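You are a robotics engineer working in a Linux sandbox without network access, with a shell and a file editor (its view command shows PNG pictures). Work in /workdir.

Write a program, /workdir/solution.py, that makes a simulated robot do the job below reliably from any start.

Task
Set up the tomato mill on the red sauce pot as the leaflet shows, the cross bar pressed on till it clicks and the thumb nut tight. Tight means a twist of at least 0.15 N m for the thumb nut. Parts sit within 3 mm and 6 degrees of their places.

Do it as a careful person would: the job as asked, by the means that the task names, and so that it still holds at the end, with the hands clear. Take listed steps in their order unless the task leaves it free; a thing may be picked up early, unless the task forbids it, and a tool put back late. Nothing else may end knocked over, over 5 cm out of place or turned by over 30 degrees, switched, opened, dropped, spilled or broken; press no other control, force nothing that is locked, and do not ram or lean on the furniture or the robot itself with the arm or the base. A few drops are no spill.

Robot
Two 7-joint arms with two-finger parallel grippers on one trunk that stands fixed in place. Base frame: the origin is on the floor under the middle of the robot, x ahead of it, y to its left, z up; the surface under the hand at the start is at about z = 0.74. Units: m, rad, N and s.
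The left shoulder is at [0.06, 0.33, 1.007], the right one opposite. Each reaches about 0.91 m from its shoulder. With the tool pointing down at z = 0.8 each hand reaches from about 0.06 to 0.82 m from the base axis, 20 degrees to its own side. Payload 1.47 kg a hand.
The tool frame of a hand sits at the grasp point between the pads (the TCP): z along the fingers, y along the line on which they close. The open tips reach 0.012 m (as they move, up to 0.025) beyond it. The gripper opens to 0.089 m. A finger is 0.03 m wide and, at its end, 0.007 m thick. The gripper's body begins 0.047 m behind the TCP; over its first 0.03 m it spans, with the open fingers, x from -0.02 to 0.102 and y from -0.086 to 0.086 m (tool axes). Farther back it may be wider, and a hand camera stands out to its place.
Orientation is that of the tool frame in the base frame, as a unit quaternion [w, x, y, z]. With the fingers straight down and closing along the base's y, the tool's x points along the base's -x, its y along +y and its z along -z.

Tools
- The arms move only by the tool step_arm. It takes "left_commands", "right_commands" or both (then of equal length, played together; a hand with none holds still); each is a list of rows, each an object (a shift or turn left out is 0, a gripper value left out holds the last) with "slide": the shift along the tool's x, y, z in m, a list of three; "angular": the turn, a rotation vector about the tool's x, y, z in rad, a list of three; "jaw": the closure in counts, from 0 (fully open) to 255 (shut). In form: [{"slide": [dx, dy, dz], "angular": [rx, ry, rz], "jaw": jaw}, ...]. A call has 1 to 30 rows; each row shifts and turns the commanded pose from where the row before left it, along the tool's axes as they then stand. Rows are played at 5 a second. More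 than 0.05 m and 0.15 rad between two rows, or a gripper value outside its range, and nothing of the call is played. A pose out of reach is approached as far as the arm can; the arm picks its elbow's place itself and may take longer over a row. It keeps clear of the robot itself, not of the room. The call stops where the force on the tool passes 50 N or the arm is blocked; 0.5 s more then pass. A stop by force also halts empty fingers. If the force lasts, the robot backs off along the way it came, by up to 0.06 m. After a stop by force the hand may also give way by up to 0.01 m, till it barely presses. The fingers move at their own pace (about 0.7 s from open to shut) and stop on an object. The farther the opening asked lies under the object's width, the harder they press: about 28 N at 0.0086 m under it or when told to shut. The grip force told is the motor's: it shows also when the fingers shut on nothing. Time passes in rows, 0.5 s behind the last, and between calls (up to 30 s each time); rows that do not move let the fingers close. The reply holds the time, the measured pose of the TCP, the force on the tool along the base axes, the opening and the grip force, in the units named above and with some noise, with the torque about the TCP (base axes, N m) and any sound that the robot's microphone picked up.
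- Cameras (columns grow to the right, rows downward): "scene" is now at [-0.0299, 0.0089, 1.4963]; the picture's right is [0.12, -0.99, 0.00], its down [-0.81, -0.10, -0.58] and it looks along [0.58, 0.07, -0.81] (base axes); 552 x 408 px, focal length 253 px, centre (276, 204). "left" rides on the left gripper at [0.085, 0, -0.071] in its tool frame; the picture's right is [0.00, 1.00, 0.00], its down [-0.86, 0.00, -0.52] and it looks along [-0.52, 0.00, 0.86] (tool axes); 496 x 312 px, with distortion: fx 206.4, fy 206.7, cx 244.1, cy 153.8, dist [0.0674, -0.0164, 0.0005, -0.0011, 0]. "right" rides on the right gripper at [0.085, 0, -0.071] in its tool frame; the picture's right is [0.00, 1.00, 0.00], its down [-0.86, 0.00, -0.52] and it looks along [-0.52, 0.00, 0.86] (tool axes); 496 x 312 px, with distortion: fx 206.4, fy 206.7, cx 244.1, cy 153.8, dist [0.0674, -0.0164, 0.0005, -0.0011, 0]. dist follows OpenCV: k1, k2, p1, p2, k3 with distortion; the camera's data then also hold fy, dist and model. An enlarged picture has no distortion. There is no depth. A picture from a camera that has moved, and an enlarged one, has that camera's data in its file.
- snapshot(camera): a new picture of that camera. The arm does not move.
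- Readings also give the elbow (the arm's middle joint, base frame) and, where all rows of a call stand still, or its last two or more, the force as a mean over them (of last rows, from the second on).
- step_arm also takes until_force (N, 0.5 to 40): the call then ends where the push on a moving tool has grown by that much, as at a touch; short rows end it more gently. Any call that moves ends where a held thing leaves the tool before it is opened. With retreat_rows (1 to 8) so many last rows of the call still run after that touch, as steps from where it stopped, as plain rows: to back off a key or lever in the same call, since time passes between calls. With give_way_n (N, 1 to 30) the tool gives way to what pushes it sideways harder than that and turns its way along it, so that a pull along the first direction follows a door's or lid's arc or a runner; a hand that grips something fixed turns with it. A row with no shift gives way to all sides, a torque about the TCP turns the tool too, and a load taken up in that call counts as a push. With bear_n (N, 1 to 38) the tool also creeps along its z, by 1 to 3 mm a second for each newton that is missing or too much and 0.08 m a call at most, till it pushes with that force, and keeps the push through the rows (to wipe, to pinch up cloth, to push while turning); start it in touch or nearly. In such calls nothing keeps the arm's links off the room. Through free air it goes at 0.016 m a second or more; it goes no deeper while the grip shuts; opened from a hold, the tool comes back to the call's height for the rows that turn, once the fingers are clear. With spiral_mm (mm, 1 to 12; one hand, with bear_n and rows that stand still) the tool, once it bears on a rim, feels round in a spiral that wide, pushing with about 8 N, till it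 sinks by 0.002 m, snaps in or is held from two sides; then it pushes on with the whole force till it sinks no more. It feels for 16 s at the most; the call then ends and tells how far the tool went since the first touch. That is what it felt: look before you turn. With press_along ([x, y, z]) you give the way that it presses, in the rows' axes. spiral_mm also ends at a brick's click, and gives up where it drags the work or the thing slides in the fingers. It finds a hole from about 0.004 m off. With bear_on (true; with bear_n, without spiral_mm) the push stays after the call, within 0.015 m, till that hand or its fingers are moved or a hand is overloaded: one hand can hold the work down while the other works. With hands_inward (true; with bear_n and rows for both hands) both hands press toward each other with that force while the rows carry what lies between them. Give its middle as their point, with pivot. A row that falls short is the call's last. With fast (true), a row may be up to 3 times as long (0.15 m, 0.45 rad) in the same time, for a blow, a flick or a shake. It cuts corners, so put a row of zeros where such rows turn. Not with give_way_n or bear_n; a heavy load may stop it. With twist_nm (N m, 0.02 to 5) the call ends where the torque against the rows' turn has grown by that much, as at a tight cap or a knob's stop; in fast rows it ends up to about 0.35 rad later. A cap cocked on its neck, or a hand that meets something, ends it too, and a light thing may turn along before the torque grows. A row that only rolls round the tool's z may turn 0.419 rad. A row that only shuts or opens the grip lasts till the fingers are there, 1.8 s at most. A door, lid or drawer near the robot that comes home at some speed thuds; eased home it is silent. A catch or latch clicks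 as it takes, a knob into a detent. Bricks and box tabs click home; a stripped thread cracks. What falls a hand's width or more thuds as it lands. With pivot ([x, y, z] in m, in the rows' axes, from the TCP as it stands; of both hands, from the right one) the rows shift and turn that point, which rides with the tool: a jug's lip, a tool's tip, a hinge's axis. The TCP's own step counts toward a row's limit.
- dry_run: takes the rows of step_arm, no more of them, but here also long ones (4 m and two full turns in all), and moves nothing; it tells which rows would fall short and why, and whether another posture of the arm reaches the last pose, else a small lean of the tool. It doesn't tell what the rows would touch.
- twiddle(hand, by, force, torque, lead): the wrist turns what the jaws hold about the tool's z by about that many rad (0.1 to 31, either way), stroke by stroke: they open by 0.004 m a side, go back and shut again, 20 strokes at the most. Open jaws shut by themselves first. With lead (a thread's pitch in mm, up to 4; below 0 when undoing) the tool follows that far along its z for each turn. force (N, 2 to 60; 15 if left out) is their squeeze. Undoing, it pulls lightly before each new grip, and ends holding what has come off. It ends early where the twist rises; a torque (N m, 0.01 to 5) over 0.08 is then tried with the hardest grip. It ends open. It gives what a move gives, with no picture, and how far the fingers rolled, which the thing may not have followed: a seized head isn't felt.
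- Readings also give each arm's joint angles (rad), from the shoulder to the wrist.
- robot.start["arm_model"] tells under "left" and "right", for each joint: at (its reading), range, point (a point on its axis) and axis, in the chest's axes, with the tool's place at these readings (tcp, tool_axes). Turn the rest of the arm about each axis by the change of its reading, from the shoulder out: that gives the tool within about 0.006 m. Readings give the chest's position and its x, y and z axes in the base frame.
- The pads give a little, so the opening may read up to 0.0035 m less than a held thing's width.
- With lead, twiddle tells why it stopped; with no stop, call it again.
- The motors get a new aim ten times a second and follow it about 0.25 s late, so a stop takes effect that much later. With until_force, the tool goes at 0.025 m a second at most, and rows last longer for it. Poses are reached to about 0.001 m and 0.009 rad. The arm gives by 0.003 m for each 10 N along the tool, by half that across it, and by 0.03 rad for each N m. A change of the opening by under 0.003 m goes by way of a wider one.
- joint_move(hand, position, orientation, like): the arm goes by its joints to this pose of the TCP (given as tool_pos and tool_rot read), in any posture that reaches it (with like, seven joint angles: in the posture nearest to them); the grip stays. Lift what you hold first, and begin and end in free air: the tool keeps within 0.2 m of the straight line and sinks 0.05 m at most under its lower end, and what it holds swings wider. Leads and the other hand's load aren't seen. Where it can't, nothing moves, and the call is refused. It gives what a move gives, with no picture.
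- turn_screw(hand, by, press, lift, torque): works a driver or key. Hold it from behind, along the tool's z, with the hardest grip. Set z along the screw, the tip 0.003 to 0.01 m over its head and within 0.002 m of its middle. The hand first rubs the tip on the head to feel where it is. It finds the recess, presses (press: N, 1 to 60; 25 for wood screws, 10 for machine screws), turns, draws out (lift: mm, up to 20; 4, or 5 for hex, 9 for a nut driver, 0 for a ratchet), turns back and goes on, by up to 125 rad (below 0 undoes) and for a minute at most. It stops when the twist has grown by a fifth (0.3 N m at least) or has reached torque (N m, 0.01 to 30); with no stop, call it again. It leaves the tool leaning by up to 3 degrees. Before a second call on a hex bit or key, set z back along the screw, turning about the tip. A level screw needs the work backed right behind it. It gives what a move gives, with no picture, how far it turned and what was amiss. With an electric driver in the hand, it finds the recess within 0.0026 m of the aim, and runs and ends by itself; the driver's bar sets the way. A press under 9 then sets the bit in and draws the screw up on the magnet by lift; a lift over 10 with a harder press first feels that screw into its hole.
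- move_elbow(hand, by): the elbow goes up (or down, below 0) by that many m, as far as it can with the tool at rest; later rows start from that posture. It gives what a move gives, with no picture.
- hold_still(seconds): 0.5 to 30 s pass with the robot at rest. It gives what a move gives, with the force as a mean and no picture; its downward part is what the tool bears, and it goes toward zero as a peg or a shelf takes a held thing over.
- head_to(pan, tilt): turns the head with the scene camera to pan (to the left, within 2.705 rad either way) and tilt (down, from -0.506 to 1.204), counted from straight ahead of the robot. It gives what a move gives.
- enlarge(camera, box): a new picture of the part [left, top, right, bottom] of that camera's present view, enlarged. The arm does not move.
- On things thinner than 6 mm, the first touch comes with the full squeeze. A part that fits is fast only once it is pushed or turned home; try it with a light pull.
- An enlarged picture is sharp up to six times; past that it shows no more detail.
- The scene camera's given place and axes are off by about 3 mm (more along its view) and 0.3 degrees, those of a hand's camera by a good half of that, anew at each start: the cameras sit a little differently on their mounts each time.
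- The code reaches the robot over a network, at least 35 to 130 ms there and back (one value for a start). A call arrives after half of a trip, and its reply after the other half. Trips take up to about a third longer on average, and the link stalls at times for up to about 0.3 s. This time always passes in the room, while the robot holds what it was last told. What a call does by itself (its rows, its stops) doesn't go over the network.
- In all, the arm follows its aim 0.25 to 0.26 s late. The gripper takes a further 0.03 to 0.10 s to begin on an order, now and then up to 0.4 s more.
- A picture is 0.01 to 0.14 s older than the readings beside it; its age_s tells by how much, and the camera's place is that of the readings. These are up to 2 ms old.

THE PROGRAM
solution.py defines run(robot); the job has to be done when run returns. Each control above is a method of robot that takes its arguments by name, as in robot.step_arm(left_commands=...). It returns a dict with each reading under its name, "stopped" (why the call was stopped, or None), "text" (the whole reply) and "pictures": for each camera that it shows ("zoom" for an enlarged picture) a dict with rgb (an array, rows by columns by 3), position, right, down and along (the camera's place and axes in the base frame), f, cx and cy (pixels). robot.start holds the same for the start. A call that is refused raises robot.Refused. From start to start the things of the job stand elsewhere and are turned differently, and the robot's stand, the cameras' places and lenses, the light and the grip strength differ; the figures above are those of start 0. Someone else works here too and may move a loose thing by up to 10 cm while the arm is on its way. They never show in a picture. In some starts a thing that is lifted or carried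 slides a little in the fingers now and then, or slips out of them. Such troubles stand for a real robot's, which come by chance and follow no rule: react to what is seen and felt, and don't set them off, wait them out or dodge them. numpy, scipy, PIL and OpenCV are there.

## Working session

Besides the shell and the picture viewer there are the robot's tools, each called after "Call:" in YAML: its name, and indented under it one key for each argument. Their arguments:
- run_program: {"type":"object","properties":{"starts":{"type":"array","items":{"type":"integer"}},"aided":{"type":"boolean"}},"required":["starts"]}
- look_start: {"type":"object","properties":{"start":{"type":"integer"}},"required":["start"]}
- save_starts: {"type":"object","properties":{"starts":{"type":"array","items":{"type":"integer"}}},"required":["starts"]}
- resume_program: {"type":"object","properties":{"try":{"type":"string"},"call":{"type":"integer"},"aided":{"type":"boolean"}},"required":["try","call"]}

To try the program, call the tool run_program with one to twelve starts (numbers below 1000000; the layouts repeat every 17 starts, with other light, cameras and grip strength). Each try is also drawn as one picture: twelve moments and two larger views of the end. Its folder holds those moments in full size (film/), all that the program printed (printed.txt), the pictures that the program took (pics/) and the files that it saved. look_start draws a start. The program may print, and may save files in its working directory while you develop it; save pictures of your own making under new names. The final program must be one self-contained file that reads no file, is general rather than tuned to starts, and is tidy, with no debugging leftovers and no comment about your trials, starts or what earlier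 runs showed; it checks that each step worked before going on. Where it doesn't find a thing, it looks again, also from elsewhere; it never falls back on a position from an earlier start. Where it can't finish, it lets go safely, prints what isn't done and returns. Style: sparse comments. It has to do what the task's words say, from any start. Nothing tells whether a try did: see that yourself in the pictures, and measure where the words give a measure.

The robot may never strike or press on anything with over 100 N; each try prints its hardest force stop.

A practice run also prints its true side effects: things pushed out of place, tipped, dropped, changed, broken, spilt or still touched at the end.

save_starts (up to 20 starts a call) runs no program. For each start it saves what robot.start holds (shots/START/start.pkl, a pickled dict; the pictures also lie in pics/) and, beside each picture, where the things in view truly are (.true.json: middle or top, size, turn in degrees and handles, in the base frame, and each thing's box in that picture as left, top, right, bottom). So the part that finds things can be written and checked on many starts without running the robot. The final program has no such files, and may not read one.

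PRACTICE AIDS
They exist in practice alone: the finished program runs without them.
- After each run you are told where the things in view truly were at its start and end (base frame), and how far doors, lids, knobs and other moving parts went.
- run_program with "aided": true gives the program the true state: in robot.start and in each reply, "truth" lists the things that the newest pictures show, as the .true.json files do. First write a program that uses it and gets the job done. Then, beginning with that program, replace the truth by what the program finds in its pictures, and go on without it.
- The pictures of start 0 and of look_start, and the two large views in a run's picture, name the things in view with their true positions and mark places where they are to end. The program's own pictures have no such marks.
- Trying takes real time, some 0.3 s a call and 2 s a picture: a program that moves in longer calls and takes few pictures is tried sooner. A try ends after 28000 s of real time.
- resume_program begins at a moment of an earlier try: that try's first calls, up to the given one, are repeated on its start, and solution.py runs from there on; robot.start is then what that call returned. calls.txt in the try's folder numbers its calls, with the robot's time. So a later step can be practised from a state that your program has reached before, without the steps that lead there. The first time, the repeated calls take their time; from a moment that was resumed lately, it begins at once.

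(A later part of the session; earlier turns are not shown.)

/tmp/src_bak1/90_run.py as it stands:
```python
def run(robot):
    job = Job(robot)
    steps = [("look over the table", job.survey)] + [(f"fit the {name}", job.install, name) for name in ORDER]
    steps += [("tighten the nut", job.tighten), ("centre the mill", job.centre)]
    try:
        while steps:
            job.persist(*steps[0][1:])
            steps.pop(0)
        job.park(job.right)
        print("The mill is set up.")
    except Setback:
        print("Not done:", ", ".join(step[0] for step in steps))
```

```bash
cd /workdir; md5sum solution.py; wc -l src/*; for k in 330 336 338; do echo "=== $k"; cat runs/048_start$k/printed.txt | head -60; done
```

```text
8640280e51506a1aa9accf281b529fab  solution.py
   109 src/10_head.py
   193 src/20_shapes.py
   243 src/30_vision.py
   188 src/40_survey.py
   196 src/50_room.py
   191 src/60_arm.py
   354 src/70_scene.py
   558 src/80_job.py
    11 src/90_run.py
  2043 total
=== 330
setback: the crank slipped out of the hand
the crank is not where it was expected: looking further
setback: the nut does not go into its place
setback: the right arm did not get where it was sent
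the bowl is not where it was expected: looking further
the bowl is not where it was expected: looking further
the bowl is not where it was expected: looking further
setback: the bowl is nowhere to be seen
the bowl is not where it was expected: looking further
the bowl is not where it was expected: looking further
the bowl is not where it was expected: looking further
the bowl is not where it was expected: looking further
setback: the bowl is nowhere to be seen
the bowl is not where it was expected: looking further
the bowl is not where it was expected: looking further
the bowl is not where it was expected: looking further
the bowl is not where it was expected: looking further
the bowl is not where it was expected: looking further
setback: the bowl is nowhere to be seen
the bowl is not where it was expected: looking further
the bowl is not where it was expected: looking further
the bowl is not where it was expected: looking further
setback: the bowl is nowhere to be seen
the bowl is not where it was expected: looking further
the bowl is not where it was expected: looking further
the bowl is not where it was expected: looking further
the bowl is not where it was expected: looking further
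setback: the bowl is nowhere to be seen
the bowl is not where it was expected: looking further
the bowl is not where it was expected: looking further
the bowl is not where it was expected: looking further
the bowl is not where it was expected: looking further
setback: the bowl is nowhere to be seen
the bowl is not where it was expected: looking further
the bowl is not where it was expected: looking further
the bowl is not where it was expected: looking further
setback: the bowl is nowhere to be seen
the bowl is not where it was expected: looking further
the bowl is not where it was expected: looking further
the bowl is not where it was expected: looking further
the bowl is not where it was expected: looking further
setback: the bowl is nowhere to be seen
the bowl is not where it was expected: looking further
the bowl is not where it was expected: looking further
the bowl is not where it was expected: looking further
setback: the bowl is nowhere to be seen
Not done: fit the nut, tighten the nut, centre the mill
=== 336
setback: the bowl slipped out of the hand
the bowl is not where it was expected: looking further
setback: the bowl slipped out of the hand
the bowl is not where it was expected: looking further
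setback: the disc slipped out of the hand
the disc is not where it was expected: looking further
setback: the disc lies where the hand cannot get at it
setback: the disc lies where the hand cannot get at it
setback: the disc lies where the hand cannot get at it
setback: the disc lies where the hand cannot get at it
setback: the disc lies where the hand cannot get at it
setback: the disc lies where the hand cannot get at it
setback: the disc lies where the hand cannot get at it
setback: the disc lies where the hand cannot get at it
setback: the disc lies where the hand cannot get at it
Not done: fit the disc, fit the paddle, fit the spring, fit the bar, fit the crank, fit the nut, tighten the nut, centre the mill
=== 338
setback: the paddle slipped out of the hand
the right arm did not get where it was sent: looking further
the paddle is not where it was expected: looking further
the paddle is not where it was expected: looking further
the paddle is not where it was expected: looking further
the paddle is not where it was expected: looking further
the paddle is not where it was expected: looking further
the paddle is not where it was expected: looking further
the paddle is not where it was expected: looking further
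setback: the paddle is nowhere to be seen
the paddle is not where it was expected: looking further
the paddle is not where it was expected: looking further
the paddle is not where it was expected: looking further
the paddle is not where it was expected: looking further
the paddle is not where it was expected: looking further
setback: the paddle is nowhere to be seen
the paddle is not where it was expected: looking further
the paddle is not where it was expected: looking further
the paddle is not where it was expected: looking further
the paddle is not where it was expected: looking further
the paddle is not where it was expected: looking further
setback: the paddle is nowhere to be seen
the paddle is not where it was expected: looking further
the paddle is not where it was expected: looking further
the paddle is not where it was expected: looking further
the paddle is not where it was expected: looking further
the paddle is not where it was expected: looking further
setback: the paddle is nowhere to be seen
the paddle is not where it was expected: looking further
the paddle is not where it was expected: looking further
the paddle is not where it was expected: looking further
the paddle is not where it was expected: looking further
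the paddle is not where it was expected: looking further
setback: the paddle is nowhere to be seen
the paddle is not where it was expected: looking further
the paddle is not where it was expected: looking further
the paddle is not where it was expected: looking further
the paddle is not where it was expected: looking further
the paddle is not where it was expected: looking further
setback: the paddle is nowhere to be seen
the paddle is not where it was expected: looking further
the paddle is not where it was expected: looking further
the paddle is not where it was expected: looking further
the paddle is not where it was expected: looking further
the paddle is not where it was expected: looking further
setback: the paddle is nowhere to be seen
the paddle is not where it was expected: looking further
the paddle is not where it was expected: looking further
the paddle is not where it was expected: looking further
the paddle is not where it was expected: looking further
the paddle is not where it was expected: looking further
setback: the paddle is nowhere to be seen
the paddle is not where it was expected: looking further
the paddle is not where it was expected: looking further
the paddle is not where it was expected: looking further
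the paddle is not where it was expected: looking further
the paddle is not where it was expected: looking further
setback: the paddle is nowhere to be seen
Not done: fit the paddle, fit the spring, fit the bar, fit the crank, fit the nut, tighten the nut, centre the mill
```

```bash
cd /workdir; cat src/80_job*
```

```text
# ---------------------------------------------------------------- the job

ORDER = ("bowl", "disc", "paddle", "spring", "bar", "crank", "nut")
REACH = 0.67
TWIST = 0.25

# For each part: what it sits on, and in how many ways round. Then, in mm: its height over that thing's foot;
# how far over its seat it arrives, and is lined up; how far short of its seat it may be let go; its play.
SEATS = dict(bowl=("pot", 2, 64, 65, 15, 6, 3), disc=("bowl", 12, 4, 105, 10, 4, 2), paddle=("disc", 12, 3, 95, 24, 5, 1),
             spring=("paddle", 12, 46, 100, 79, 30, 1), bar=("bowl", 2, 84, 68, 48, 9, 0.6),
             crank=("paddle", 4, 95, 50, 30, 4, 0.6), nut=("paddle", 12, 113, 35, 12, 3, 0.6))


class Job(Scene):
    """The steps of the job. unsure is set while the mill may have been shifted unseen."""

    def __init__(self, robot):
        super().__init__(robot)
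        self.unsure, self.mishaps = False, (Setback, robot.Refused, ValueError, LookupError)

    def seats(self, name):
        """The poses in which the part belongs on what has been set up so far."""
        base, ways, height = SEATS[name][:3]
        T = self.things[base]
        p = place(T, height * MM * Z)
        if "paddle" in self.fitted and name != "bowl":
            p[:2] = place(self.things["paddle"], 0.11 * Z)[:2]
        yaws = bearing(T[:, 0]) + around(ways) + (TURN / 4 if name == "bar" else 0)
        if name == "bowl":
            towards = self.things[name][:3, 0] if name in self.fitted else [-1, 0.5, 0]
            yaws = [yaws[np.argmax(heading(yaws) @ towards)]]
        drops = (0, 0.02) if name == "spring" else (0,)
        return [frame(p + drop * Z, rot(yaw * Z)) for drop in drops for yaw in yaws]

    def rests(self, arm, name, R=np.eye(3), spare=0):
        """Poses for the part, tipped by R, on a free and handy spot of the table, and on so many less handy ones."""
        obstacles, hull = self.obstacles(name), SHAPES[name].hull @ R.T
        spots = grid(np.arange(self.table[0] + 0.08, 0.7, 0.03), np.arange(self.wall + 0.17, self.table[2] - 0.13, 0.03),
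                     [TABLE - hull[:, 2].min()])
        out = norm((spots - arm.chain.shoulder)[:, :2])
        costs = (ramp(obstacles.room(spots, TABLE + 0.03), 0.14, 0.04) + ramp(abs(out - 0.45), 0.1, 0.25)
                 + 0.5 * norm((spots - self.things[name][:3, 3])[:, :2]))
        ranked = []
        for yaw in np.pi + spread(1.2, 0.4) if name == "bowl" else around(8):
            points = spots[:, None] + hull[::len(hull) // 60] @ rot(yaw * Z).T
            free = np.minimum(obstacles.room(points), points[..., 0] - self.table[0]).min(1)
            cost = costs + 2 * ramp(free, 0.04, 0.01) + 9 * (free < 0.01)
            for _ in range(1 + spare):
                spot = spots[cost.argmin()]
                ranked.append((cost.min(), frame(spot, rot(yaw * Z) @ R)))
                cost = cost + 9 * (norm(spots - spot) < 0.08)
        return [T for cost, T in ranked if cost < min(entry[0] for entry in ranked) + 0.7 + 0.4 * spare]

    def stopovers(self, arm, name):
        """Sets of poses in which to put the part down for a new grip.

        Upright is best; next comes lying where it can be had better; then tipped so that it topples; last, just as it is.
        """
        upright = self.rests(arm, name, spare=3)
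        yield self.rests(arm, name)
        yield upright
        T = self.things[name]
        if lean(T) > 1 and name != "bar":
            overturned = lean(T) > 2.3
            lying = self.rests(arm, name, rot(X * TURN / 4) if overturned else T[:3, :3], 2)
            for P in sorted(lying, key=lambda P: P[:3, 2] @ unit(P[:3, 3] - arm.chain.shoulder))[:12]:
                if self.fitting_hold(arm, name, P) or self.plan(arm, name, self.holds(arm, name, P, True), upright, 0.06):
                    yield [shifted(P @ spin(roll), 0.01 * Z) for roll in around(24)] if overturned and name == "nut" else [P]
        if lean(T) > 0.5 or aloft(name, T):
            R = rot(X * TURN / 4) if name == "bar" else T[:3, :3]
            for angle in (30, -30) + (150, -150) * (name == "bar"):
                yield self.rests(arm, name, rot(angle * DEG * unit(R[:, 0] * [1, 1, 0])) @ R, 3)
        if lean(T) > 0.1 or aloft(name, T):
            yield self.rests(arm, name, T[:3, :3], 3)

    def setting(self, arm, grasp, width, goals, rise, obstacles):
        """The goal at which a part held like that is best set down: (cost, goal, joint angles over it), or None."""
        lowest = min((goal[2, 3] for goal in goals), default=0)
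        goals = [goal for goal in goals if goal[2, :3] @ grasp[2, :3] < 0.1 and abs(goal[2, :3] @ grasp[1, :3]) < 0.6]
        options = [(50 * (goal[2, 3] - lowest), [shifted(goal, h * Z) @ inv(grasp) for h in (lowest + rise - goal[2, 3], 0)],
                    width + 0.01) for goal in goals]
        return next(((cost, goals[i], q) for cost, i, q in arm.choose(options, obstacles)), None)

    def holds(self, arm, name, T, makeshift=False):
        """The best ways to pick the part up at T: each a cost, and what grasp() needs to know."""
        obstacles, hull, options, details = self.obstacles(name), SHAPES[name].hull, [], []
        for alias in aliases(name, T):
            for cost, P, width in grips(name, alias, makeshift):
                for extra, gap in ((0.7, width + 0.007), (0, width + 0.014)):
                    if obstacles.of_hand(P, gap) > 50:
                        break
                    if hand_gaps(P, gap, place(alias, hull)).min() > 0.5 * MM:
                        options.append((cost + extra + self.whim(2), [P @ frame(-0.07 * Z), P, shifted(P, 0.03 * Z)], gap))
                        details.append((alias, inv(P) @ alias, width, gap))
        return [(cost, (*details[i], q)) for cost, i, q in arm.choose(options, obstacles, 40)]

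    def plan(self, arm, name, holds, goals, rise):
        """The best of the holds that also serves to set the part down at one of the goals, or None."""
        obstacles, best, least = self.obstacles(name), None, np.inf
        for cost, hold in holds:
            setting = cost < least - 0.5 and self.setting(arm, *hold[1:3], goals, rise, obstacles)
            if setting and cost + setting[0] < least:
                best, least = hold, cost + setting[0]
        return best

    def fitting_hold(self, arm, name, T):
        return self.plan(arm, name, self.holds(arm, name, T), self.seats(name), SEATS[name][3] * MM)

    def grasp(self, arm, name, views, T, grasp, width, gap, q):
        """Closes the hand on the part at T, after a last look that it is still there."""
        shape, others = SHAPES[name], self.neighbours(name, T)
        self.things[name] = T
        arm.open(gap)
        arm.travel(T @ inv(grasp) @ frame(-0.07 * Z), q, self.obstacles())
        views = views + [arm.photo(place(T, shape.hull), 0.008)]
        T = fit(views, shape, *settled(name, T), others, reaches=(2, 1, 0.8))
        shares = agreement(views, shape, T, others)
        if shares[-1] < 0.45 * shares[:-1].mean():
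            raise Setback(f"the {name} has been moved")
        goal = T @ inv(grasp)
        arm.slide(goal @ frame(-0.07 * Z), still=0)
        if not arm.slide(goal, step=0.005, until_force=5):
            arm.slide(shifted(goal, MM * Z), step=0.002, until_force=5)
        if norm((arm.pose - goal)[:3, 3]) > 0.003:
            raise Setback(f"the hand met something on its way to the {name}")
        grasp = inv(arm.pose) @ T
        grasp[1, 3] -= (inv(arm.pose) @ goal)[1, 3]
        arm.shut()
        if not 0.6 * width < arm.gap < width + 0.004:
            raise Setback(f"the hand did not get hold of the {name}")
        self.things[name] = T
        arm.held, arm.grasp, arm.width = name, grasp, width

    def way_out(self, arm, name):
        """The straight move that takes the held part out of the mill: up its axis, or past most of what is in the way."""
        obstacles, hull = self.obstacles(name), place(arm.pose, arm.load())
        rise = max(SEATS[name][3] * MM, TABLE + 0.155 - hull[:, 2].min())
        if norm((self.things[name] - self.seats(name)[0])[:2, 3]) < 0.008:
            return rise * Z
        ways = [rise * R[2] / R[2, 2] for R in [np.eye(3)] + tipped(15, 8) + tipped(30, 12) + tipped(45, 12)]

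        def cost(way):
            steps = np.linspace(0.1, 1, 16)[:, None] * way
            hand = max(obstacles.of_hand(shifted(arm.pose, step), arm.gap) for step in steps)
            return 30 * ramp(obstacles.gaps(hull + steps[:, None], 0.01), 0.004, 0.001).mean(1).max() + hand + norm(way) / rise

        return min(ways, key=cost)

    def pick(self, arm, name, views, hold):
        self.grasp(arm, name, views, *hold)
        if not aloft(name, self.things[name]):
            arm.shift(0.03 * Z, step=0.006)
        elif not arm.shift(self.way_out(arm, name), step=0.005, until_force=9 if name == "bowl" else 5):
            self.release(arm, 0.08)
            raise Setback(f"the {name} is stuck")
        arm.taken = arm.aim, arm.read("joint angles")

    def release(self, arm, rise):
        """Lets go, and draws the fingers up along their own faces."""
        self.things[arm.held] = arm.pose @ arm.grasp
        arm.open(arm.width + 0.012)
        across = arm.pose[:3, 1]
        arm.shift(rise * unit(Z - across[2] * across), step=0.012)

    def put_down(self, arm, depth):
        """Lowers the held part until it touches, and lets go."""
        if arm.shift((0.015 - depth) * Z, step=0.005, until_force=5):
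            arm.shift(-0.026 * Z, step=0.0015, until_force=4)
        self.release(arm, 0.07)

    def set_aside(self, arm, goals=()):
        """Puts the held part down at one of the goals, or on another free spot, or else back where it was."""
        obstacles, stop = self.obstacles(arm.held), arm.taken
        for poses in (goals, self.rests(arm, arm.held, spare=3)):
            setting = self.setting(arm, arm.grasp, arm.width, [shifted(T, 0.004 * Z) for T in poses], 0.056, obstacles)
            if setting:
                stop = shifted(setting[1], 0.056 * Z) @ inv(arm.grasp), setting[2]
                break
        arm.travel(*stop, obstacles)
        self.put_down(arm, 0.06)

    def strokes(self, arm, name, gap):
        """Ways to draw a part along with the finger tips: (cost, tool pose, move, how far to press down).

        The tips go behind it; on the bar they can also press from above.
        """
        T, obstacles, rests = self.things[name], self.obstacles(name), self.rests(arm, name)
        hull, middle = place(T, SHAPES[name].hull), place(T, SHAPES[name].centre) * [1, 1, 0]
        level = hull[:, 2].min() + 0.0025
        for length, angle in product((0.035, 0.06), around(24)):
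            way = heading(angle)
            if way @ (rests[0][:3, 3] - T[:3, 3]) < 0 or obstacles.gaps(hull[::10] + length * way + 0.005 * Z).min() < 0.004:
                continue
            met = hull[abs((hull - middle) @ np.cross(Z, way)) < gap / 2 + 0.01]
            for tilt, flip in product(np.array([20, 30, 45]) * DEG, around(2)):
                tips = frame(R=pointing(angle + np.pi, tilt)) @ frame([PAD, 0, -TIP]) @ spin(flip)
                behind = ((met - middle) @ way - (met[:, 2] - level).clip(0) * np.tan(tilt)).min() - 0.0025
                yield tilt + 10 * length, shifted(tips, middle + behind * way + level * Z), length * way, 0
                if name == "bar" and abs(way @ T[:3, 0]) < 0.2:
                    yield 9 + tilt, shifted(tips, middle + (hull[:, 2].max() + 0.002) * Z), length * way, 0.005

    def rake(self, arm, name):
        """Draws a part that cannot be gripped where it lies out into the open."""
        T, gap, rests = self.things[name], min(0.3 * SHAPES[name].radius, 0.03), self.rests(arm, name)
        strokes = list(self.strokes(arm, name, gap))
        options = [(cost, [shifted(P, 0.06 * Z), P, shifted(P, move)], gap) for cost, P, move, _ in strokes]
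        for _, i, q in arm.choose(options, self.obstacles(name), 10):
            _, P, move, press = strokes[i]
            if self.plan(arm, name, self.holds(arm, name, shifted(T, move), True), rests, 0.06):
                arm.open(gap)
                arm.travel(shifted(P, 0.06 * Z), q, self.obstacles())
                if not arm.slide(P, step=0.005, until_force=4):
                    raise Setback(f"the fingers did not get at the {name}")
                arm.shift(-press * Z, step=0.001)
                arm.shift(move + 0.003 * unit(move), step=0.004, until_force=20 if press else 12)
                self.things[name] = shifted(T, move)
                arm.shift(0.05 * Z)
                return
        del self.things[name]
        raise Setback(f"the {name} lies where the hand cannot get at it")

    def relay(self, hand, arm, name, views):
        """Lets that hand move the part to where the arm can grip it better; tells whether it could."""
        holds = self.holds(hand, name, self.things[name], True)
        for goals in self.stopovers(arm, name) if holds else []:
            hold = self.plan(hand, name, holds, goals, 0.06)
            if hold:
                self.use(hand)
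                self.pick(hand, name, views, hold)
                self.set_aside(hand, goals)
                return True
        return False

    def dig_out(self, arm, name):
        """Lays a part that has fallen in beside the paddle on the table; the paddle comes out for that, and goes back."""
        self.fitted.remove("paddle")
        for part in ("paddle", name):
            views = self.locate(arm, part)
            if aloft(part, self.things[part]) and not any(self.relay(hand, arm, part, views) for hand in (arm, self.other(arm))):
                raise Setback(f"the {part} cannot be got out of the bowl")
        self.install("paddle")

    def fetch(self, arm, name):
        """Picks the part up in a grip fit for its seat; first moves it to where that can be had, if need be."""
        for _ in range(5):
            views = self.locate(arm, name)
            if self.seated(name) and (name != "bar" or arm.snapped):
                return
            hold = self.fitting_hold(arm, name, self.things[name])
            if hold:
                self.pick(arm, name, views, hold)
                return self.look_in_hand(arm)
            if not any(self.relay(hand, arm, name, views) for hand in (arm, self.other(arm))):
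                buried = aloft(name, self.things[name]) and self.fitted[-1:] == ["paddle"]
                (self.dig_out if buried else self.rake)(arm, name)
        raise Setback(f"no good grip was found on the {name}")

    def insert(self, arm, goal, slack, play, tries):
        """Lowers the tool to goal in small steps, and tells whether it got there.

        Each time the part catches, the likeliest spot beside is tried.
        """
        spots = grid(spread(5 * play, play / 2), spread(5 * play, play / 2), [0])
        likely = (1 + (norm(spots) / (2 * play)) ** 2) ** -2.0
< truncated lines 265-270 >
...rm.aim[2, 3] < goal[2, 3] - 3.9 * MM):
                return True
            if pressing:
                if height < ledge - 0.003:
                    chance, ledge, centre = likely, height, spot
                chance = chance * (1 - 0.9 * np.exp(-0.5 * (norm(spots + centre - here) / play) ** 2))
                spot, tries = centre + spots[chance.argmax()], tries - 1
                arm.shift((arm.pose[2, 3] + 0.004 - arm.aim[2, 3]) * Z, still=0)
                arm.shift(spot - here - 1.5 * MM * Z, still=0)
            else:
                here = arm.pose[:3, 3] * [1, 1, 0]
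                spot = here + 2 * give(push) if give(push).any() else spot
                arm.shift(0.5 * (spot - here) - (1.4 if min(height, abs(height - ledge)) < 0.003 else 2.5) * MM * Z, still=0)
        return False

    def click(self, arm):
        """Presses the bar onto the pins, giving way to them; tells whether it was heard to snap on."""
        for _ in range(20):
            if not arm.snapped:
                push, turn = arm.read("wrist_force"), arm.read("wrist_torque")[2]
                P = shifted(arm.aim, give(push) - 1.2 * MM * (push[2] < 14) * Z)
                arm.slide(frame(P[:3, 3], rot(0.045 * turn * (abs(turn) > 0.05) * Z) @ P[:3, :3]))
        return arm.snapped

    def turn_over(self):
        """Passes the bar on edge to the left hand, which lays it down other side up."""
        giver, taker, obstacles = self.right, self.left, self.obstacles("bar")
        self.things["bar"] = giver.pose @ giver.grasp
        gap, rests = giver.width + 0.02, self.rests(giver, "bar", spare=3)
        grasps = [spin(flip) @ giver.grasp @ frame(x * X) for flip in around(2) for x in (0.05, -0.05)]
        poses = [frame(spot, rot(roll * Y) @ rot(X * TURN / 4)) for spot in grid((0.36, 0.44), spread(0.1, 0.1), [1.12])
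                 for roll in around(8)]
        offers = [(-obstacles.room(T[:3, 3], 0.8), [T @ inv(giver.grasp)], giver.gap) for T in poses]
        for (_, i, q), grasp in product(giver.choose(offers, obstacles, 12), grasps):
            P = aliases("bar", poses[i])[1] @ inv(grasp)
            ranked = taker.choose([(0, [P @ frame(-0.07 * Z), P], gap)], obstacles)
            if ranked and self.setting(taker, grasp, giver.width, rests, 0.06, obstacles):
                giver.travel(offers[i][1][0], q, obstacles)
                self.look_in_hand(giver)
                T = aliases("bar", giver.pose @ giver.grasp)[1]
                views = [giver.photo(place(T, SHAPES["bar"].hull), 0.01)]
                self.grasp(taker, "bar", views, T, grasp, giver.width, gap, ranked[0][2])
                giver.open(gap)
                giver.slide(giver.aim @ frame(-0.07 * Z))
                self.use(taker)
                return self.set_aside(taker, rests)

    def check_base(self, arm, name):
        """Looks at what the held part goes onto; gives the move by which that has been shifted since it was measured."""
        base = "pot" if name == "bowl" else "bowl"
        shape, T = SHAPES[base], self.things[base]
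        views = [arm.photo(place(T, shape.hull), 0.015)]
        others = [(SHAPES[name], arm.pose @ arm.grasp)] + [(SHAPES[part], self.things[part]) for part in self.fitted[1:]]
        starts = [T] + scan(views, shape, turned(base, T), grid(spread(0.016, 0.002), spread(0.016, 0.002), [0]), 0.002, 2)
        fits = [fit(views, shape, P, [0.005, 0.005, 0.0003, 0.002, 0.002, 0.1], others) for P in starts]
        seen = max(fits, key=lambda P: agreement(views, shape, P, others)[0] + 0.025 * (P is fits[0]))
        if agreement(views, shape, seen, others)[0] < 0.33:
            raise Setback(f"the {base} has been moved")
        way, turn = (seen - T)[:3, 3] * [1, 1, 0], rotvec(seen @ inv(T))[2]
        move = nudge(T, way, turn) if norm(way) > 0.002 or abs(turn) > 1.5 * DEG else np.eye(4)
        self.things.update({part: move @ self.things[part] for part in self.fitted or [base]})
        return move

    def put_on(self, arm, name):
        rise, entry, slack, play = np.array(SEATS[name][3:]) * MM
        obstacles, self.unsure = self.obstacles(name), name != "bowl"
        setting = self.setting(arm, arm.grasp, arm.width, self.seats(name), rise, obstacles)
        if not setting:
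            raise Setback(f"the {name} cannot be brought to its place as it is held")
        _, seat, q = setting

        def tool(height):
            return shifted(seat, height * Z) @ inv(arm.grasp)

        arm.travel(tool(rise), q, obstacles)
        del self.things[name]
        for tries in (10, 24):
            seat = self.check_base(arm, name) @ seat
            self.look_in_hand(arm)
            arm.slide(tool(rise), still=0)
            if not arm.slide(tool(entry), step=0.005, until_force=5):
                arm.shift(0.005 * Z)
            self.look_in_hand(arm)
            arm.slide(tool(entry), still=3)
            arm.snapped = False
            if self.insert(arm, tool(0), slack, play, tries):
                break
            arm.shift((tool(rise)[2, 3] - arm.aim[2, 3]) * Z, step=0.005)
        else:
            raise Setback(f"the {name} does not go into its place")
        if name == "bar" and not self.click(arm):
            arm.shift((tool(rise)[2, 3] - arm.aim[2, 3]) * Z, step=0.005)
            self.turn_over()
            raise Setback("the bar did not click on")
        self.release(arm, tool(rise)[2, 3] - arm.aim[2, 3])
        self.things[name] = seat

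    def seated(self, name):
        T, seat = self.things[name], self.seats(name)[0]
        if name == "spring":
            # Its coils hardly show how it leans, but only round the shaft can its middle be there.
            return norm(place(T - seat, SHAPES[name].centre) + 0.003 * Z) < 0.009
        if name == "bowl" and abs(wrap(bearing(T[:, 0]) - bearing(seat[:, 0]), np.pi)) > 15 * DEG:
            return False
        off, high, leaning = dict(bowl=(9, 2, 1.6), disc=(4, 4, 4), paddle=(4, 4, 4), bar=(4, 2.5, 20)).get(name, (5, 4, 12))
        return norm((T - seat)[:2, 3]) < off * MM and -0.008 < T[2, 3] - seat[2, 3] < high * MM and lean(T) < leaning * DEG

    def verify(self, arm, name):
        """Looks that the part sits well, and measures anew what the next part goes onto."""
        before = dict(self.things)
        self.inspect(arm, name, *dict(disc=["bowl"], spring=["paddle", "bowl"], bar=["paddle"], crank=["paddle"]).get(name, []))
        if name == "bar":
            # The bar shades the blade, so the paddle's turn is better known from before.
            paddle = self.things["paddle"]
            self.things["paddle"] = paddle @ spin(rotvec(before["paddle"] @ inv(paddle))[2])
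        if not self.seated(name):
            raise Setback(f"the {name} does not sit in its place")

    def drag(self, arm, name, views, goal):
        """Grips a thing and slides it to goal, with all that hangs on it."""
        T = self.things[name]
        move, way = goal @ inv(T), unit((goal - T)[:3, 3])
        found = grips(name, T, True)
        options = [(cost + 3 * abs(P[:3, 0] @ way), [P @ frame(-0.07 * Z), P, move @ P, shifted(move @ P, 0.06 * Z)],
                    width + 0.016) for cost, P, width in found]
        ranked = arm.choose(options, self.obstacles(name))
        if not ranked:
            raise Setback(f"the {name} cannot be gripped to move it")
        _, i, q = ranked[0]
        self.grasp(arm, name, views, T, inv(found[i][1]) @ T, found[i][2], options[i][2], q)
        goal = move @ self.things[name] @ inv(arm.grasp)
        if arm.slide(goal, step=0.005, until_force=20):
            arm.steer(goal[:3, 3])
        self.release(arm, 0.06)

    def bring_pot(self):
        """Draws the pot nearer if the right hand could not work over it."""
        for _ in range(3):
            views = self.locate(self.left, "pot")
            T, obstacles = self.things["pot"], self.obstacles("pot")
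            if norm((T[:3, 3] - self.right.chain.shoulder)[:2]) < REACH:
                return
            moves = grid(spread(0.24, 0.01), spread(0.24, 0.01), [0])
            out = norm((T[:3, 3] + moves - self.right.chain.shoulder)[:, :2])
            moves = moves[(out < REACH - 0.008) & (out > REACH - 0.03)]
            hull = place(T, SHAPES["pot"].hull[::12])
            free = np.min([obstacles.room(hull + share * moves[:, None]).min(1) for share in (0.33, 0.67, 1)], axis=0)
            move = moves[np.argmin(norm(moves) + 0.1 * ramp(free, 0.03, 0.005) + (free < 0.005))]
            self.drag(self.left, "pot", views, shifted(T, move))
        raise Setback("the pot is out of reach")

    def find_mill(self):
        """Finds the bowl on the pot; the pot and what has been fitted are where it has taken them."""
        before = self.things["bowl"]
        carried = {name: self.things.pop(name) for name in ["pot"] + self.fitted[1:]}
        try:
            self.locate(self.right, "bowl")
        finally:
            move = self.things.setdefault("bowl", before) @ inv(before)
            self.things.update({name: move @ T for name, T in carried.items()})
        try:
            self.inspect(self.right, self.fitted[-1], *{"paddle"} & set(self.fitted[:-1]))
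        except Setback as setback:
            print(f"{setback}: something may have fallen on it")

    def install(self, name):
        arm = self.left if name == "bowl" else self.right
        for earlier in ORDER[len(self.fitted):ORDER.index(name)]:
            self.install(earlier)
        if name == "bowl" or not arm.mount.any():
            self.locate(arm, "bowl")
        if name == "bowl" and not aloft(name, self.things[name]):
            self.bring_pot()
        elif self.unsure:
            self.find_mill()
        self.unsure = False
        self.fetch(arm, name)
        if arm.held:
            self.put_on(arm, name)
            self.verify(arm, name)
        self.unsure = False
        self.fitted.append(name)

    def over_nut(self):
        """Brings the open right hand down round the nut."""
        arm, obstacles = self.right, self.obstacles("nut")
        spot = self.things["nut"][:3, 3] + (TIP + 0.0045) * Z
        outward = bearing(spot - arm.chain.shoulder)
        options = [(abs(a), [frame(spot + h * Z, pointing(outward + a)) for h in (0.035, 0)], 0.04) for a in spread(1.5, 0.5)]
        ranked = arm.choose(options, obstacles)
        if not ranked:
            raise Setback("the nut is out of reach")
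        above, down = options[ranked[0][1]][1]
        arm.open(0.04)
        arm.travel(above, ranked[0][2], self.obstacles())
        if not arm.slide(down, step=0.005, until_force=5):
            raise Setback("the hand met something on its way to the nut")

    def block_crank(self):
        """Holds the shut left fingers in the knob's way, so that the paddle cannot turn with the nut."""
        arm, obstacles = self.left, self.obstacles(beside=self.right)
        centre = place(self.things["paddle"], 0.129 * Z)
        options = []
        for angle, tilt in product(around(24), (85, 70)):
            P = frame(centre + 0.07 * heading(angle), pointing(angle + np.pi, tilt * DEG)) @ frame(-TIP * Z)
            options.append((abs(wrap(angle - 2.1)) + (tilt < 80), [P @ frame(-0.06 * Z), P], 0))
        ranked = arm.choose(options, obstacles)
        if not ranked:
            raise Setback("the left hand cannot get at the crank")
        before, post = options[ranked[0][1]][1]
        arm.shut()
        arm.travel(before, ranked[0][2], obstacles)
        if not arm.slide(post, step=0.005, until_force=4):
            raise Setback("the left hand met something on its way to the crank")
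        return before

    def tighten(self):
        self.use(self.right)
        self.over_nut()
        before, tight = self.block_crank(), False
        for _ in range(6):
            reply = self.right.call("twiddle", hand="right", by=12, lead=1, torque=TWIST)
            self.right.aim = self.right.pose
            tight = "torque asked for" in str(reply["stopped"])
            if tight:
                break
        self.right.open(0.04)
        self.right.shift(0.04 * Z)
        knob = bearing((before - self.things["paddle"])[:3, 3]) + 0.27
        self.left.slide(before, step=0.01)
        turn = spin(knob - bearing(self.things["crank"][:, 0]))
        self.things["paddle"] = self.things["paddle"] @ turn
        self.things["crank"] = frame(place(self.things["paddle"], 0.095 * Z), rot(knob * Z))
        self.things["nut"] = frame(place(self.things["paddle"], 0.107 * Z))
        self.inspect(self.right, "crank", "nut")
        if not tight or self.things["nut"][2, 3] > TABLE + HOOKED + 0.1165 or lean(self.things["crank"]) > 4 * DEG:
            raise Setback("the nut is not tight")

    def centre(self):
        """Sees that the mill stands true on the pot; if not, moves it by the bar."""
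        for tolerance in (1.0, 1.2, 1.6, 2.0):
            views = self.inspect(self.right, "pot", "bowl", "bar")
            seat, bowl = self.seats("bowl")[0], self.things["bowl"]
            miss, turn = (seat - bowl)[:3, 3] * [1, 1, 0], rotvec(seat @ inv(bowl))[2]
            if norm(miss) < tolerance * MM and abs(turn) < 3.5 * DEG:
                return
            moved = {name: nudge(bowl, miss, turn) @ self.things[name] for name in self.fitted}
            self.drag(self.right, "bar", views, moved["bar"])
            self.things.update(moved)
        raise Setback("the mill does not stay in the middle of the pot")

    def back_off(self, arm):
        """Frees the hand and takes it clear of the work."""
        if arm.held in ("pot", *self.fitted) or not arm.held and arm.read("grasp_force") > 5 and arm.gap > 0.002:
            arm.open(arm.gap + 0.012)
        try:
            if arm.pose[2, 3] < 1.0:
                arm.aim = arm.pose
                sideways = arm.pose[2, 2] > -0.4 and not arm.held
                arm.shift(-0.06 * arm.pose[:3, 2] if sideways else np.clip(0.985 - arm.pose[2, 3], 0.02, 0.13) * Z, step=0.008)
            if arm.held:
                self.things[arm.held] = arm.pose @ arm.grasp
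                self.set_aside(arm)
        except self.mishaps as mishap:
            print(f"setback: {mishap}")
            if arm.held:
                self.put_down(arm, arm.pose[2, 3] - TABLE)

    def persist(self, step, *arguments):
        """Does a step, starting it afresh after each setback; tells whether it got done."""
        self.setbacks = 0
        while self.setbacks < 10:
            try:
                step(*arguments)
                return True
            except self.mishaps as mishap:
                print(f"setback: {mishap}")
                self.setbacks += 1
            for arm in (self.right, self.left):
                with suppress(*self.mishaps):
                    self.back_off(arm)
        return False


def give(push):
    """The sideways shift that takes a push off the tool."""
    return 0.15 * MM * push * [1, 1, 0] * (norm(push[:2]) > 1.3)
```

```bash
cd /workdir; sed -n 258,285p src/80_job.py; cat src/90_run.py src/60_arm.py
```

```text
    def insert(self, arm, goal, slack, play, tries):
        """Lowers the tool to goal in small steps, and tells whether it got there.

        Each time the part catches, the likeliest spot beside is tried.
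        """
        spots = grid(spread(5 * play, play / 2), spread(5 * play, play / 2), [0])
        likely = (1 + (norm(spots) / (2 * play)) ** 2) ** -2.0
        spot = here = goal[:3, 3] * [1, 1, 0]
        ledge, free = np.inf, arm.read("mean force")
        while tries:
            push, height = arm.read("wrist_force") - free, arm.pose[2, 3] - goal[2, 3]
            pressing = push[2] > 2.5 + abs(free[2])
            if height < slack and (pressing or arm.aim[2, 3] < goal[2, 3] - 3.9 * MM):
                return True
            if pressing:
                if height < ledge - 0.003:
                    chance, ledge, centre = likely, height, spot
                chance = chance * (1 - 0.9 * np.exp(-0.5 * (norm(spots + centre - here) / play) ** 2))
                spot, tries = centre + spots[chance.argmax()], tries - 1
                arm.shift((arm.pose[2, 3] + 0.004 - arm.aim[2, 3]) * Z, still=0)
                arm.shift(spot - here - 1.5 * MM * Z, still=0)
            else:
                here = arm.pose[:3, 3] * [1, 1, 0]
                spot = here + 2 * give(push) if give(push).any() else spot
                arm.shift(0.5 * (spot - here) - (1.4 if min(height, abs(height - ledge)) < 0.003 else 2.5) * MM * Z, still=0)
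        return False

    def click(self, arm):
def run(robot):
    job = Job(robot)
    steps = [("look over the table", job.survey), ("measure the wall", job.measure_wall)]
    steps += [(f"fit the {name}", job.install, name) for name in ORDER]
    steps += [("tighten the nut", job.tighten), ("centre the mill", job.centre)]
    while steps and job.persist(*steps[0][1:]):
        steps.pop(0)
    for arm in (job.left, job.right):
        with suppress(*job.mishaps):
            job.park(arm)
    print("Not done: " + ", ".join(step[0] for step in steps) if steps else "The mill is set up.")
# ---------------------------------------------------------------- moving an arm

class Arm:
    """One arm with its gripper and camera. aim is the pose last commanded; held is the name of the part it holds."""

    def __init__(self, robot, readings, side):
        self.robot, self.readings, self.side = robot, readings, side
        self.chain, self.mount = Chain(robot.start, side), np.zeros(6)
        self.camera = robot.start["pictures"][side]
        self.aim = self.pose
        self.eye = inv(self.aim) @ View(self.camera).pose
        self.held, self.grasp, self.taken, self.width, self.snapped = None, None, None, 0, False

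    def read(self, key):
        return np.array(self.readings[self.side + "_" + key])

    @property
    def pose(self):
        return frame(self.read("tool_pos"), Rotation.from_quat(np.roll(self.read("tool_rot"), -1)).as_matrix())

    @property
    def gap(self):
        return max(float(self.read("finger_gap")), 0.0)

    def call(self, control, **arguments):
        reply = getattr(self.robot, control)(**arguments)
        self.readings.update(reply)
        self.snapped |= "snap" in reply["text"] or "click" in reply["text"]
        if reply["stopped"]:
            self.aim = self.pose
        if self.held and (self.gap < 0.4 * self.width or "left the tool" in str(reply["stopped"])):
            name, self.held = self.held, None
            raise Setback(f"the {name} slipped out of the hand")
        return reply

    def play(self, rows, **guards):
        """Plays rows; tells whether the last of them was reached."""
        for first in range(0, len(rows), 30):
            if self.call("step_arm", **{self.side + "_commands": rows[first:first + 30]}, **guards)["stopped"]:
                return False
        return True

    def slide(self, goal, step=0.02, still=1, **guards):
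        """Moves the tool straight to goal; tells whether it got there."""
        way, turn = goal[:3, 3] - self.aim[:3, 3], rotvec(inv(self.aim) @ goal)
        count = int(max(norm(way) / step, norm(turn) / 0.12)) + 1
        rows = [dict(slide=(way @ self.aim[:3, :3] @ rot(turn * i / count) / count).tolist(), angular=(turn / count).tolist())
                for i in range(count)]
        self.aim = goal
        return self.play(rows + [{}] * still, **guards)

    def shift(self, way, **options):
        return self.slide(shifted(self.aim, way), **options)

    def steer(self, spot):
        """Brings the tool over spot, by its readings."""
        for _ in range(3):
            self.shift(0.8 * (spot - self.pose[:3, 3]) * [1, 1, 0], still=2)
            if norm((spot - self.pose[:3, 3])[:2]) < 0.35 * MM:
                break

    def swing(self, goal, q, splits=3):
        """Moves to goal by the joints, into the posture q. A wide or refused move is made in two halves."""
        now = self.read("joint angles")
        if not splits or abs(q - now).max() < (1.6 if self.held else 3):
            try:
                quaternion = np.roll(Rotation.from_matrix(goal[:3, :3]).as_quat(), 1)
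                self.aim, before = goal, self.aim
                self.call("joint_move", hand=self.side, position=goal[:3, 3].tolist(), orientation=quaternion.tolist(),
                          like=q.tolist())
                if norm((self.pose - goal)[:3, 3]) < 0.008 and norm(rotvec(inv(self.pose) @ goal)) < 0.06:
                    return
                self.aim, splits = self.pose, 0
            except self.robot.Refused:
                self.aim = before
        if not splits:
            raise Setback(f"the {self.side} arm did not get where it was sent")
        middle = (now + q) / 2
        self.swing(self.chain.forward(middle[None])[0][0], middle, splits - 1)
        self.swing(goal, q, splits - 1)

    def open(self, gap):
        self.held = None
        if abs(gap - self.gap) > 1.5 * MM or self.read("grasp_force") > 5:
            self.play([dict(jaw=int(np.clip(255 * (1 - gap / OPEN), 0, 255))), {}])

    def shut(self):
        self.play([dict(jaw=255), {}])

    def photo(self, points, margin):
        """An enlarged view of the points and that much round them."""
        camera, local = self.camera, place(inv(self.pose @ self.eye), points)
        size = np.array(camera["rgb"].shape[1::-1])
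        u = (local[:, :2] / np.maximum(local[:, 2:], 0.02)).clip(-1.3, 1.3)
        u = u * (1 + 0.05 * (u * u).sum(1, keepdims=True)) * camera["f"] + [camera["cx"], camera["cy"]]
        border = margin * camera["f"] / max(np.median(local[:, 2]), 0.05)
        low, high = (u.min(0) - border).clip(0, size), (u.max(0) + border).clip(0, size)
        box = size * np.clip(((high - low) / size).max(), 0.17, 1)
        low = ((low + high - box) / 2).clip(0, size - box)
        picture = self.robot.enlarge(camera=self.side, box=[int(n) for n in (*low, *(low + box))])["pictures"]["zoom"]
        return View(picture, self.mount, place(self.pose, finger_faces(self.gap)))

    def load(self):
        """Points of the held part in the tool frame."""
        hull = SHAPES[self.held].hull
        return place(self.grasp, hull[::len(hull) // 400 + 1])

    def outline(self):
        """Points on the arm and its hand, for the other arm to keep off."""
        balls = self.chain.links(self.read("joint angles")[None])[0]
        directions = unit(grid((-1, 0, 1), (-1, 0, 1), (-1, 0, 1)))
        corners = place(self.pose, hand_corners(self.gap)).reshape(-1, 3)
        return np.vstack([(balls[:, None] + LINK * directions).reshape(-1, 3), corners])

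    def choose(self, options, obstacles, count=1, care=0.0):
        """Ranks options of (cost, tool poses, finger gap) by reach and clearance.

        Gives the best of them as (cost, index, joint angles at the first pose).
        """
        if not options:
            return []
        poses = np.array([option[1] for option in options])
        costs, postures = np.full(len(poses), np.inf), np.zeros((len(poses), 7))
        for swivel in SWIVELS if self.side == "right" else SWIVELS[:1]:
            q, good = self.chain.solve(poses.reshape(-1, 4, 4), swivel)
            cost = np.full(len(q), np.inf)
            cost[good] = obstacles.of_links(self.chain.links(q[good])) + 0.5 * ramp(q[good, 3], 0.7, 0.45)
            q = q.reshape(len(poses), -1, 7)
            cost = cost.reshape(len(poses), -1).max(1) + 0.2 * swivel + 100 * (np.ptp(q[..., 6], axis=1) > 2)
            cost += 0.05 * norm(q[:, 0] - self.read("joint angles"))
            postures[cost < costs], costs = q[cost < costs, 0], np.minimum(cost, costs)
        costs += [option[0] for option in options]
        ranked = []
        for i in np.argsort(costs):
            if costs[i] > (ranked[count - 1][0] if len(ranked) >= count else 50):
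                break
            cost = costs[i] + max(obstacles.of_hand(pose, options[i][2], care) for pose in poses[i])
            if cost < 50:
                ranked = sorted(ranked + [(cost, i, postures[i])], key=lambda entry: entry[0])
        return ranked[:count]

    def hazard(self, postures, ends, obstacles):
        """The cost of passing through each posture; the farther it is from both ends of the way, the more room it needs."""
        tools = self.chain.forward(postures)[0]
        gaps = np.array([obstacles.to_hand(T, self.gap).min() for T in tools])
        if self.held:
            gaps = np.minimum(gaps, obstacles.gaps(np.array([place(T, self.load()) for T in tools]), 0.055).min(1) - 2 * MM)
        room = np.minimum(0.12 * norm(postures[:, None] - ends).min(1), 0.032)
        return 3 * (room / np.maximum(gaps, MM) - 0.6).clip(0) ** 2 + obstacles.of_links(self.chain.links(postures))

    def detours(self, T, swivel, wall):
        """Poses beside and over T by which to leave or approach it, each with its posture."""
        beside = T[:3, 3] + np.vstack([0 * Z, -0.06 * T[:3, 2], 0.06 * heading(around(6)) + 0.01 * Z])
        spots = [beside[1:]]
        for height in (0.95, 1.01, 1.08):
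            raised = np.maximum(beside, [0, wall + 0.08 + 1.5 * (height - 0.95), height])
            out = (raised - 0.25 * T[:3, 2] - self.chain.shoulder) * [1, 1, 0]
            spots.append(raised - unit(out) * (norm(out) - 0.67 + 0.6 * (height - 0.95)).clip(0)[:, None])
        poses = np.array([frame(p, T[:3, :3]) for p in np.unique(np.vstack(spots).round(2), axis=0)])
        q, good = self.chain.solve(poses, swivel)
        return list(zip(poses[good], q[good]))

    def route(self, goal, q, obstacles):
        """The cost and the stops of the best way to goal. A leg is checked only once it is part of the most promising way."""
        now = self.read("joint angles")
        stops = [(self.aim, now), (goal, q)]
        stops += self.detours(self.aim, now[2], obstacles.wall) + self.detours(goal, q[2], obstacles.wall)
        postures = np.array([stop[1] for stop in stops])
        hazards = np.r_[0, 0, self.hazard(postures[2:], postures[:2], obstacles)]
        lengths = norm(postures[:, None] - postures)
        costs, checked = 0.4 + 0.1 * lengths + np.maximum(hazards[:, None], hazards), np.eye(len(stops), dtype=bool)
        while True:
            hopes = np.where(checked, costs, (1.2 * costs + 0.2) * (checked.sum() < 400))
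            totals, onward = dijkstra(hopes, indices=1, return_predecessors=True)
            path = [0]
            while path[-1] != 1:
                path.append(onward[path[-1]])
            legs = [leg for leg in zip(path, path[1:]) if not checked[leg]]
            if not legs:
                return totals[0], [stops[i] for i in path[1:]]
            for i, j in legs:
                way = np.linspace(postures[i], postures[j], int(lengths[i, j] / 0.05) + 3)[1:-1]
                hazard = self.hazard(way, postures[:2], obstacles).max()
                costs[i, j] = costs[j, i] = max(costs[i, j], 0.4 + 0.1 * lengths[i, j] + hazard)
                checked[i, j] = checked[j, i] = True

    def travel(self, goal, q, obstacles):
        for stop in self.route(goal, q, obstacles)[1]:
            self.swing(*stop)
```

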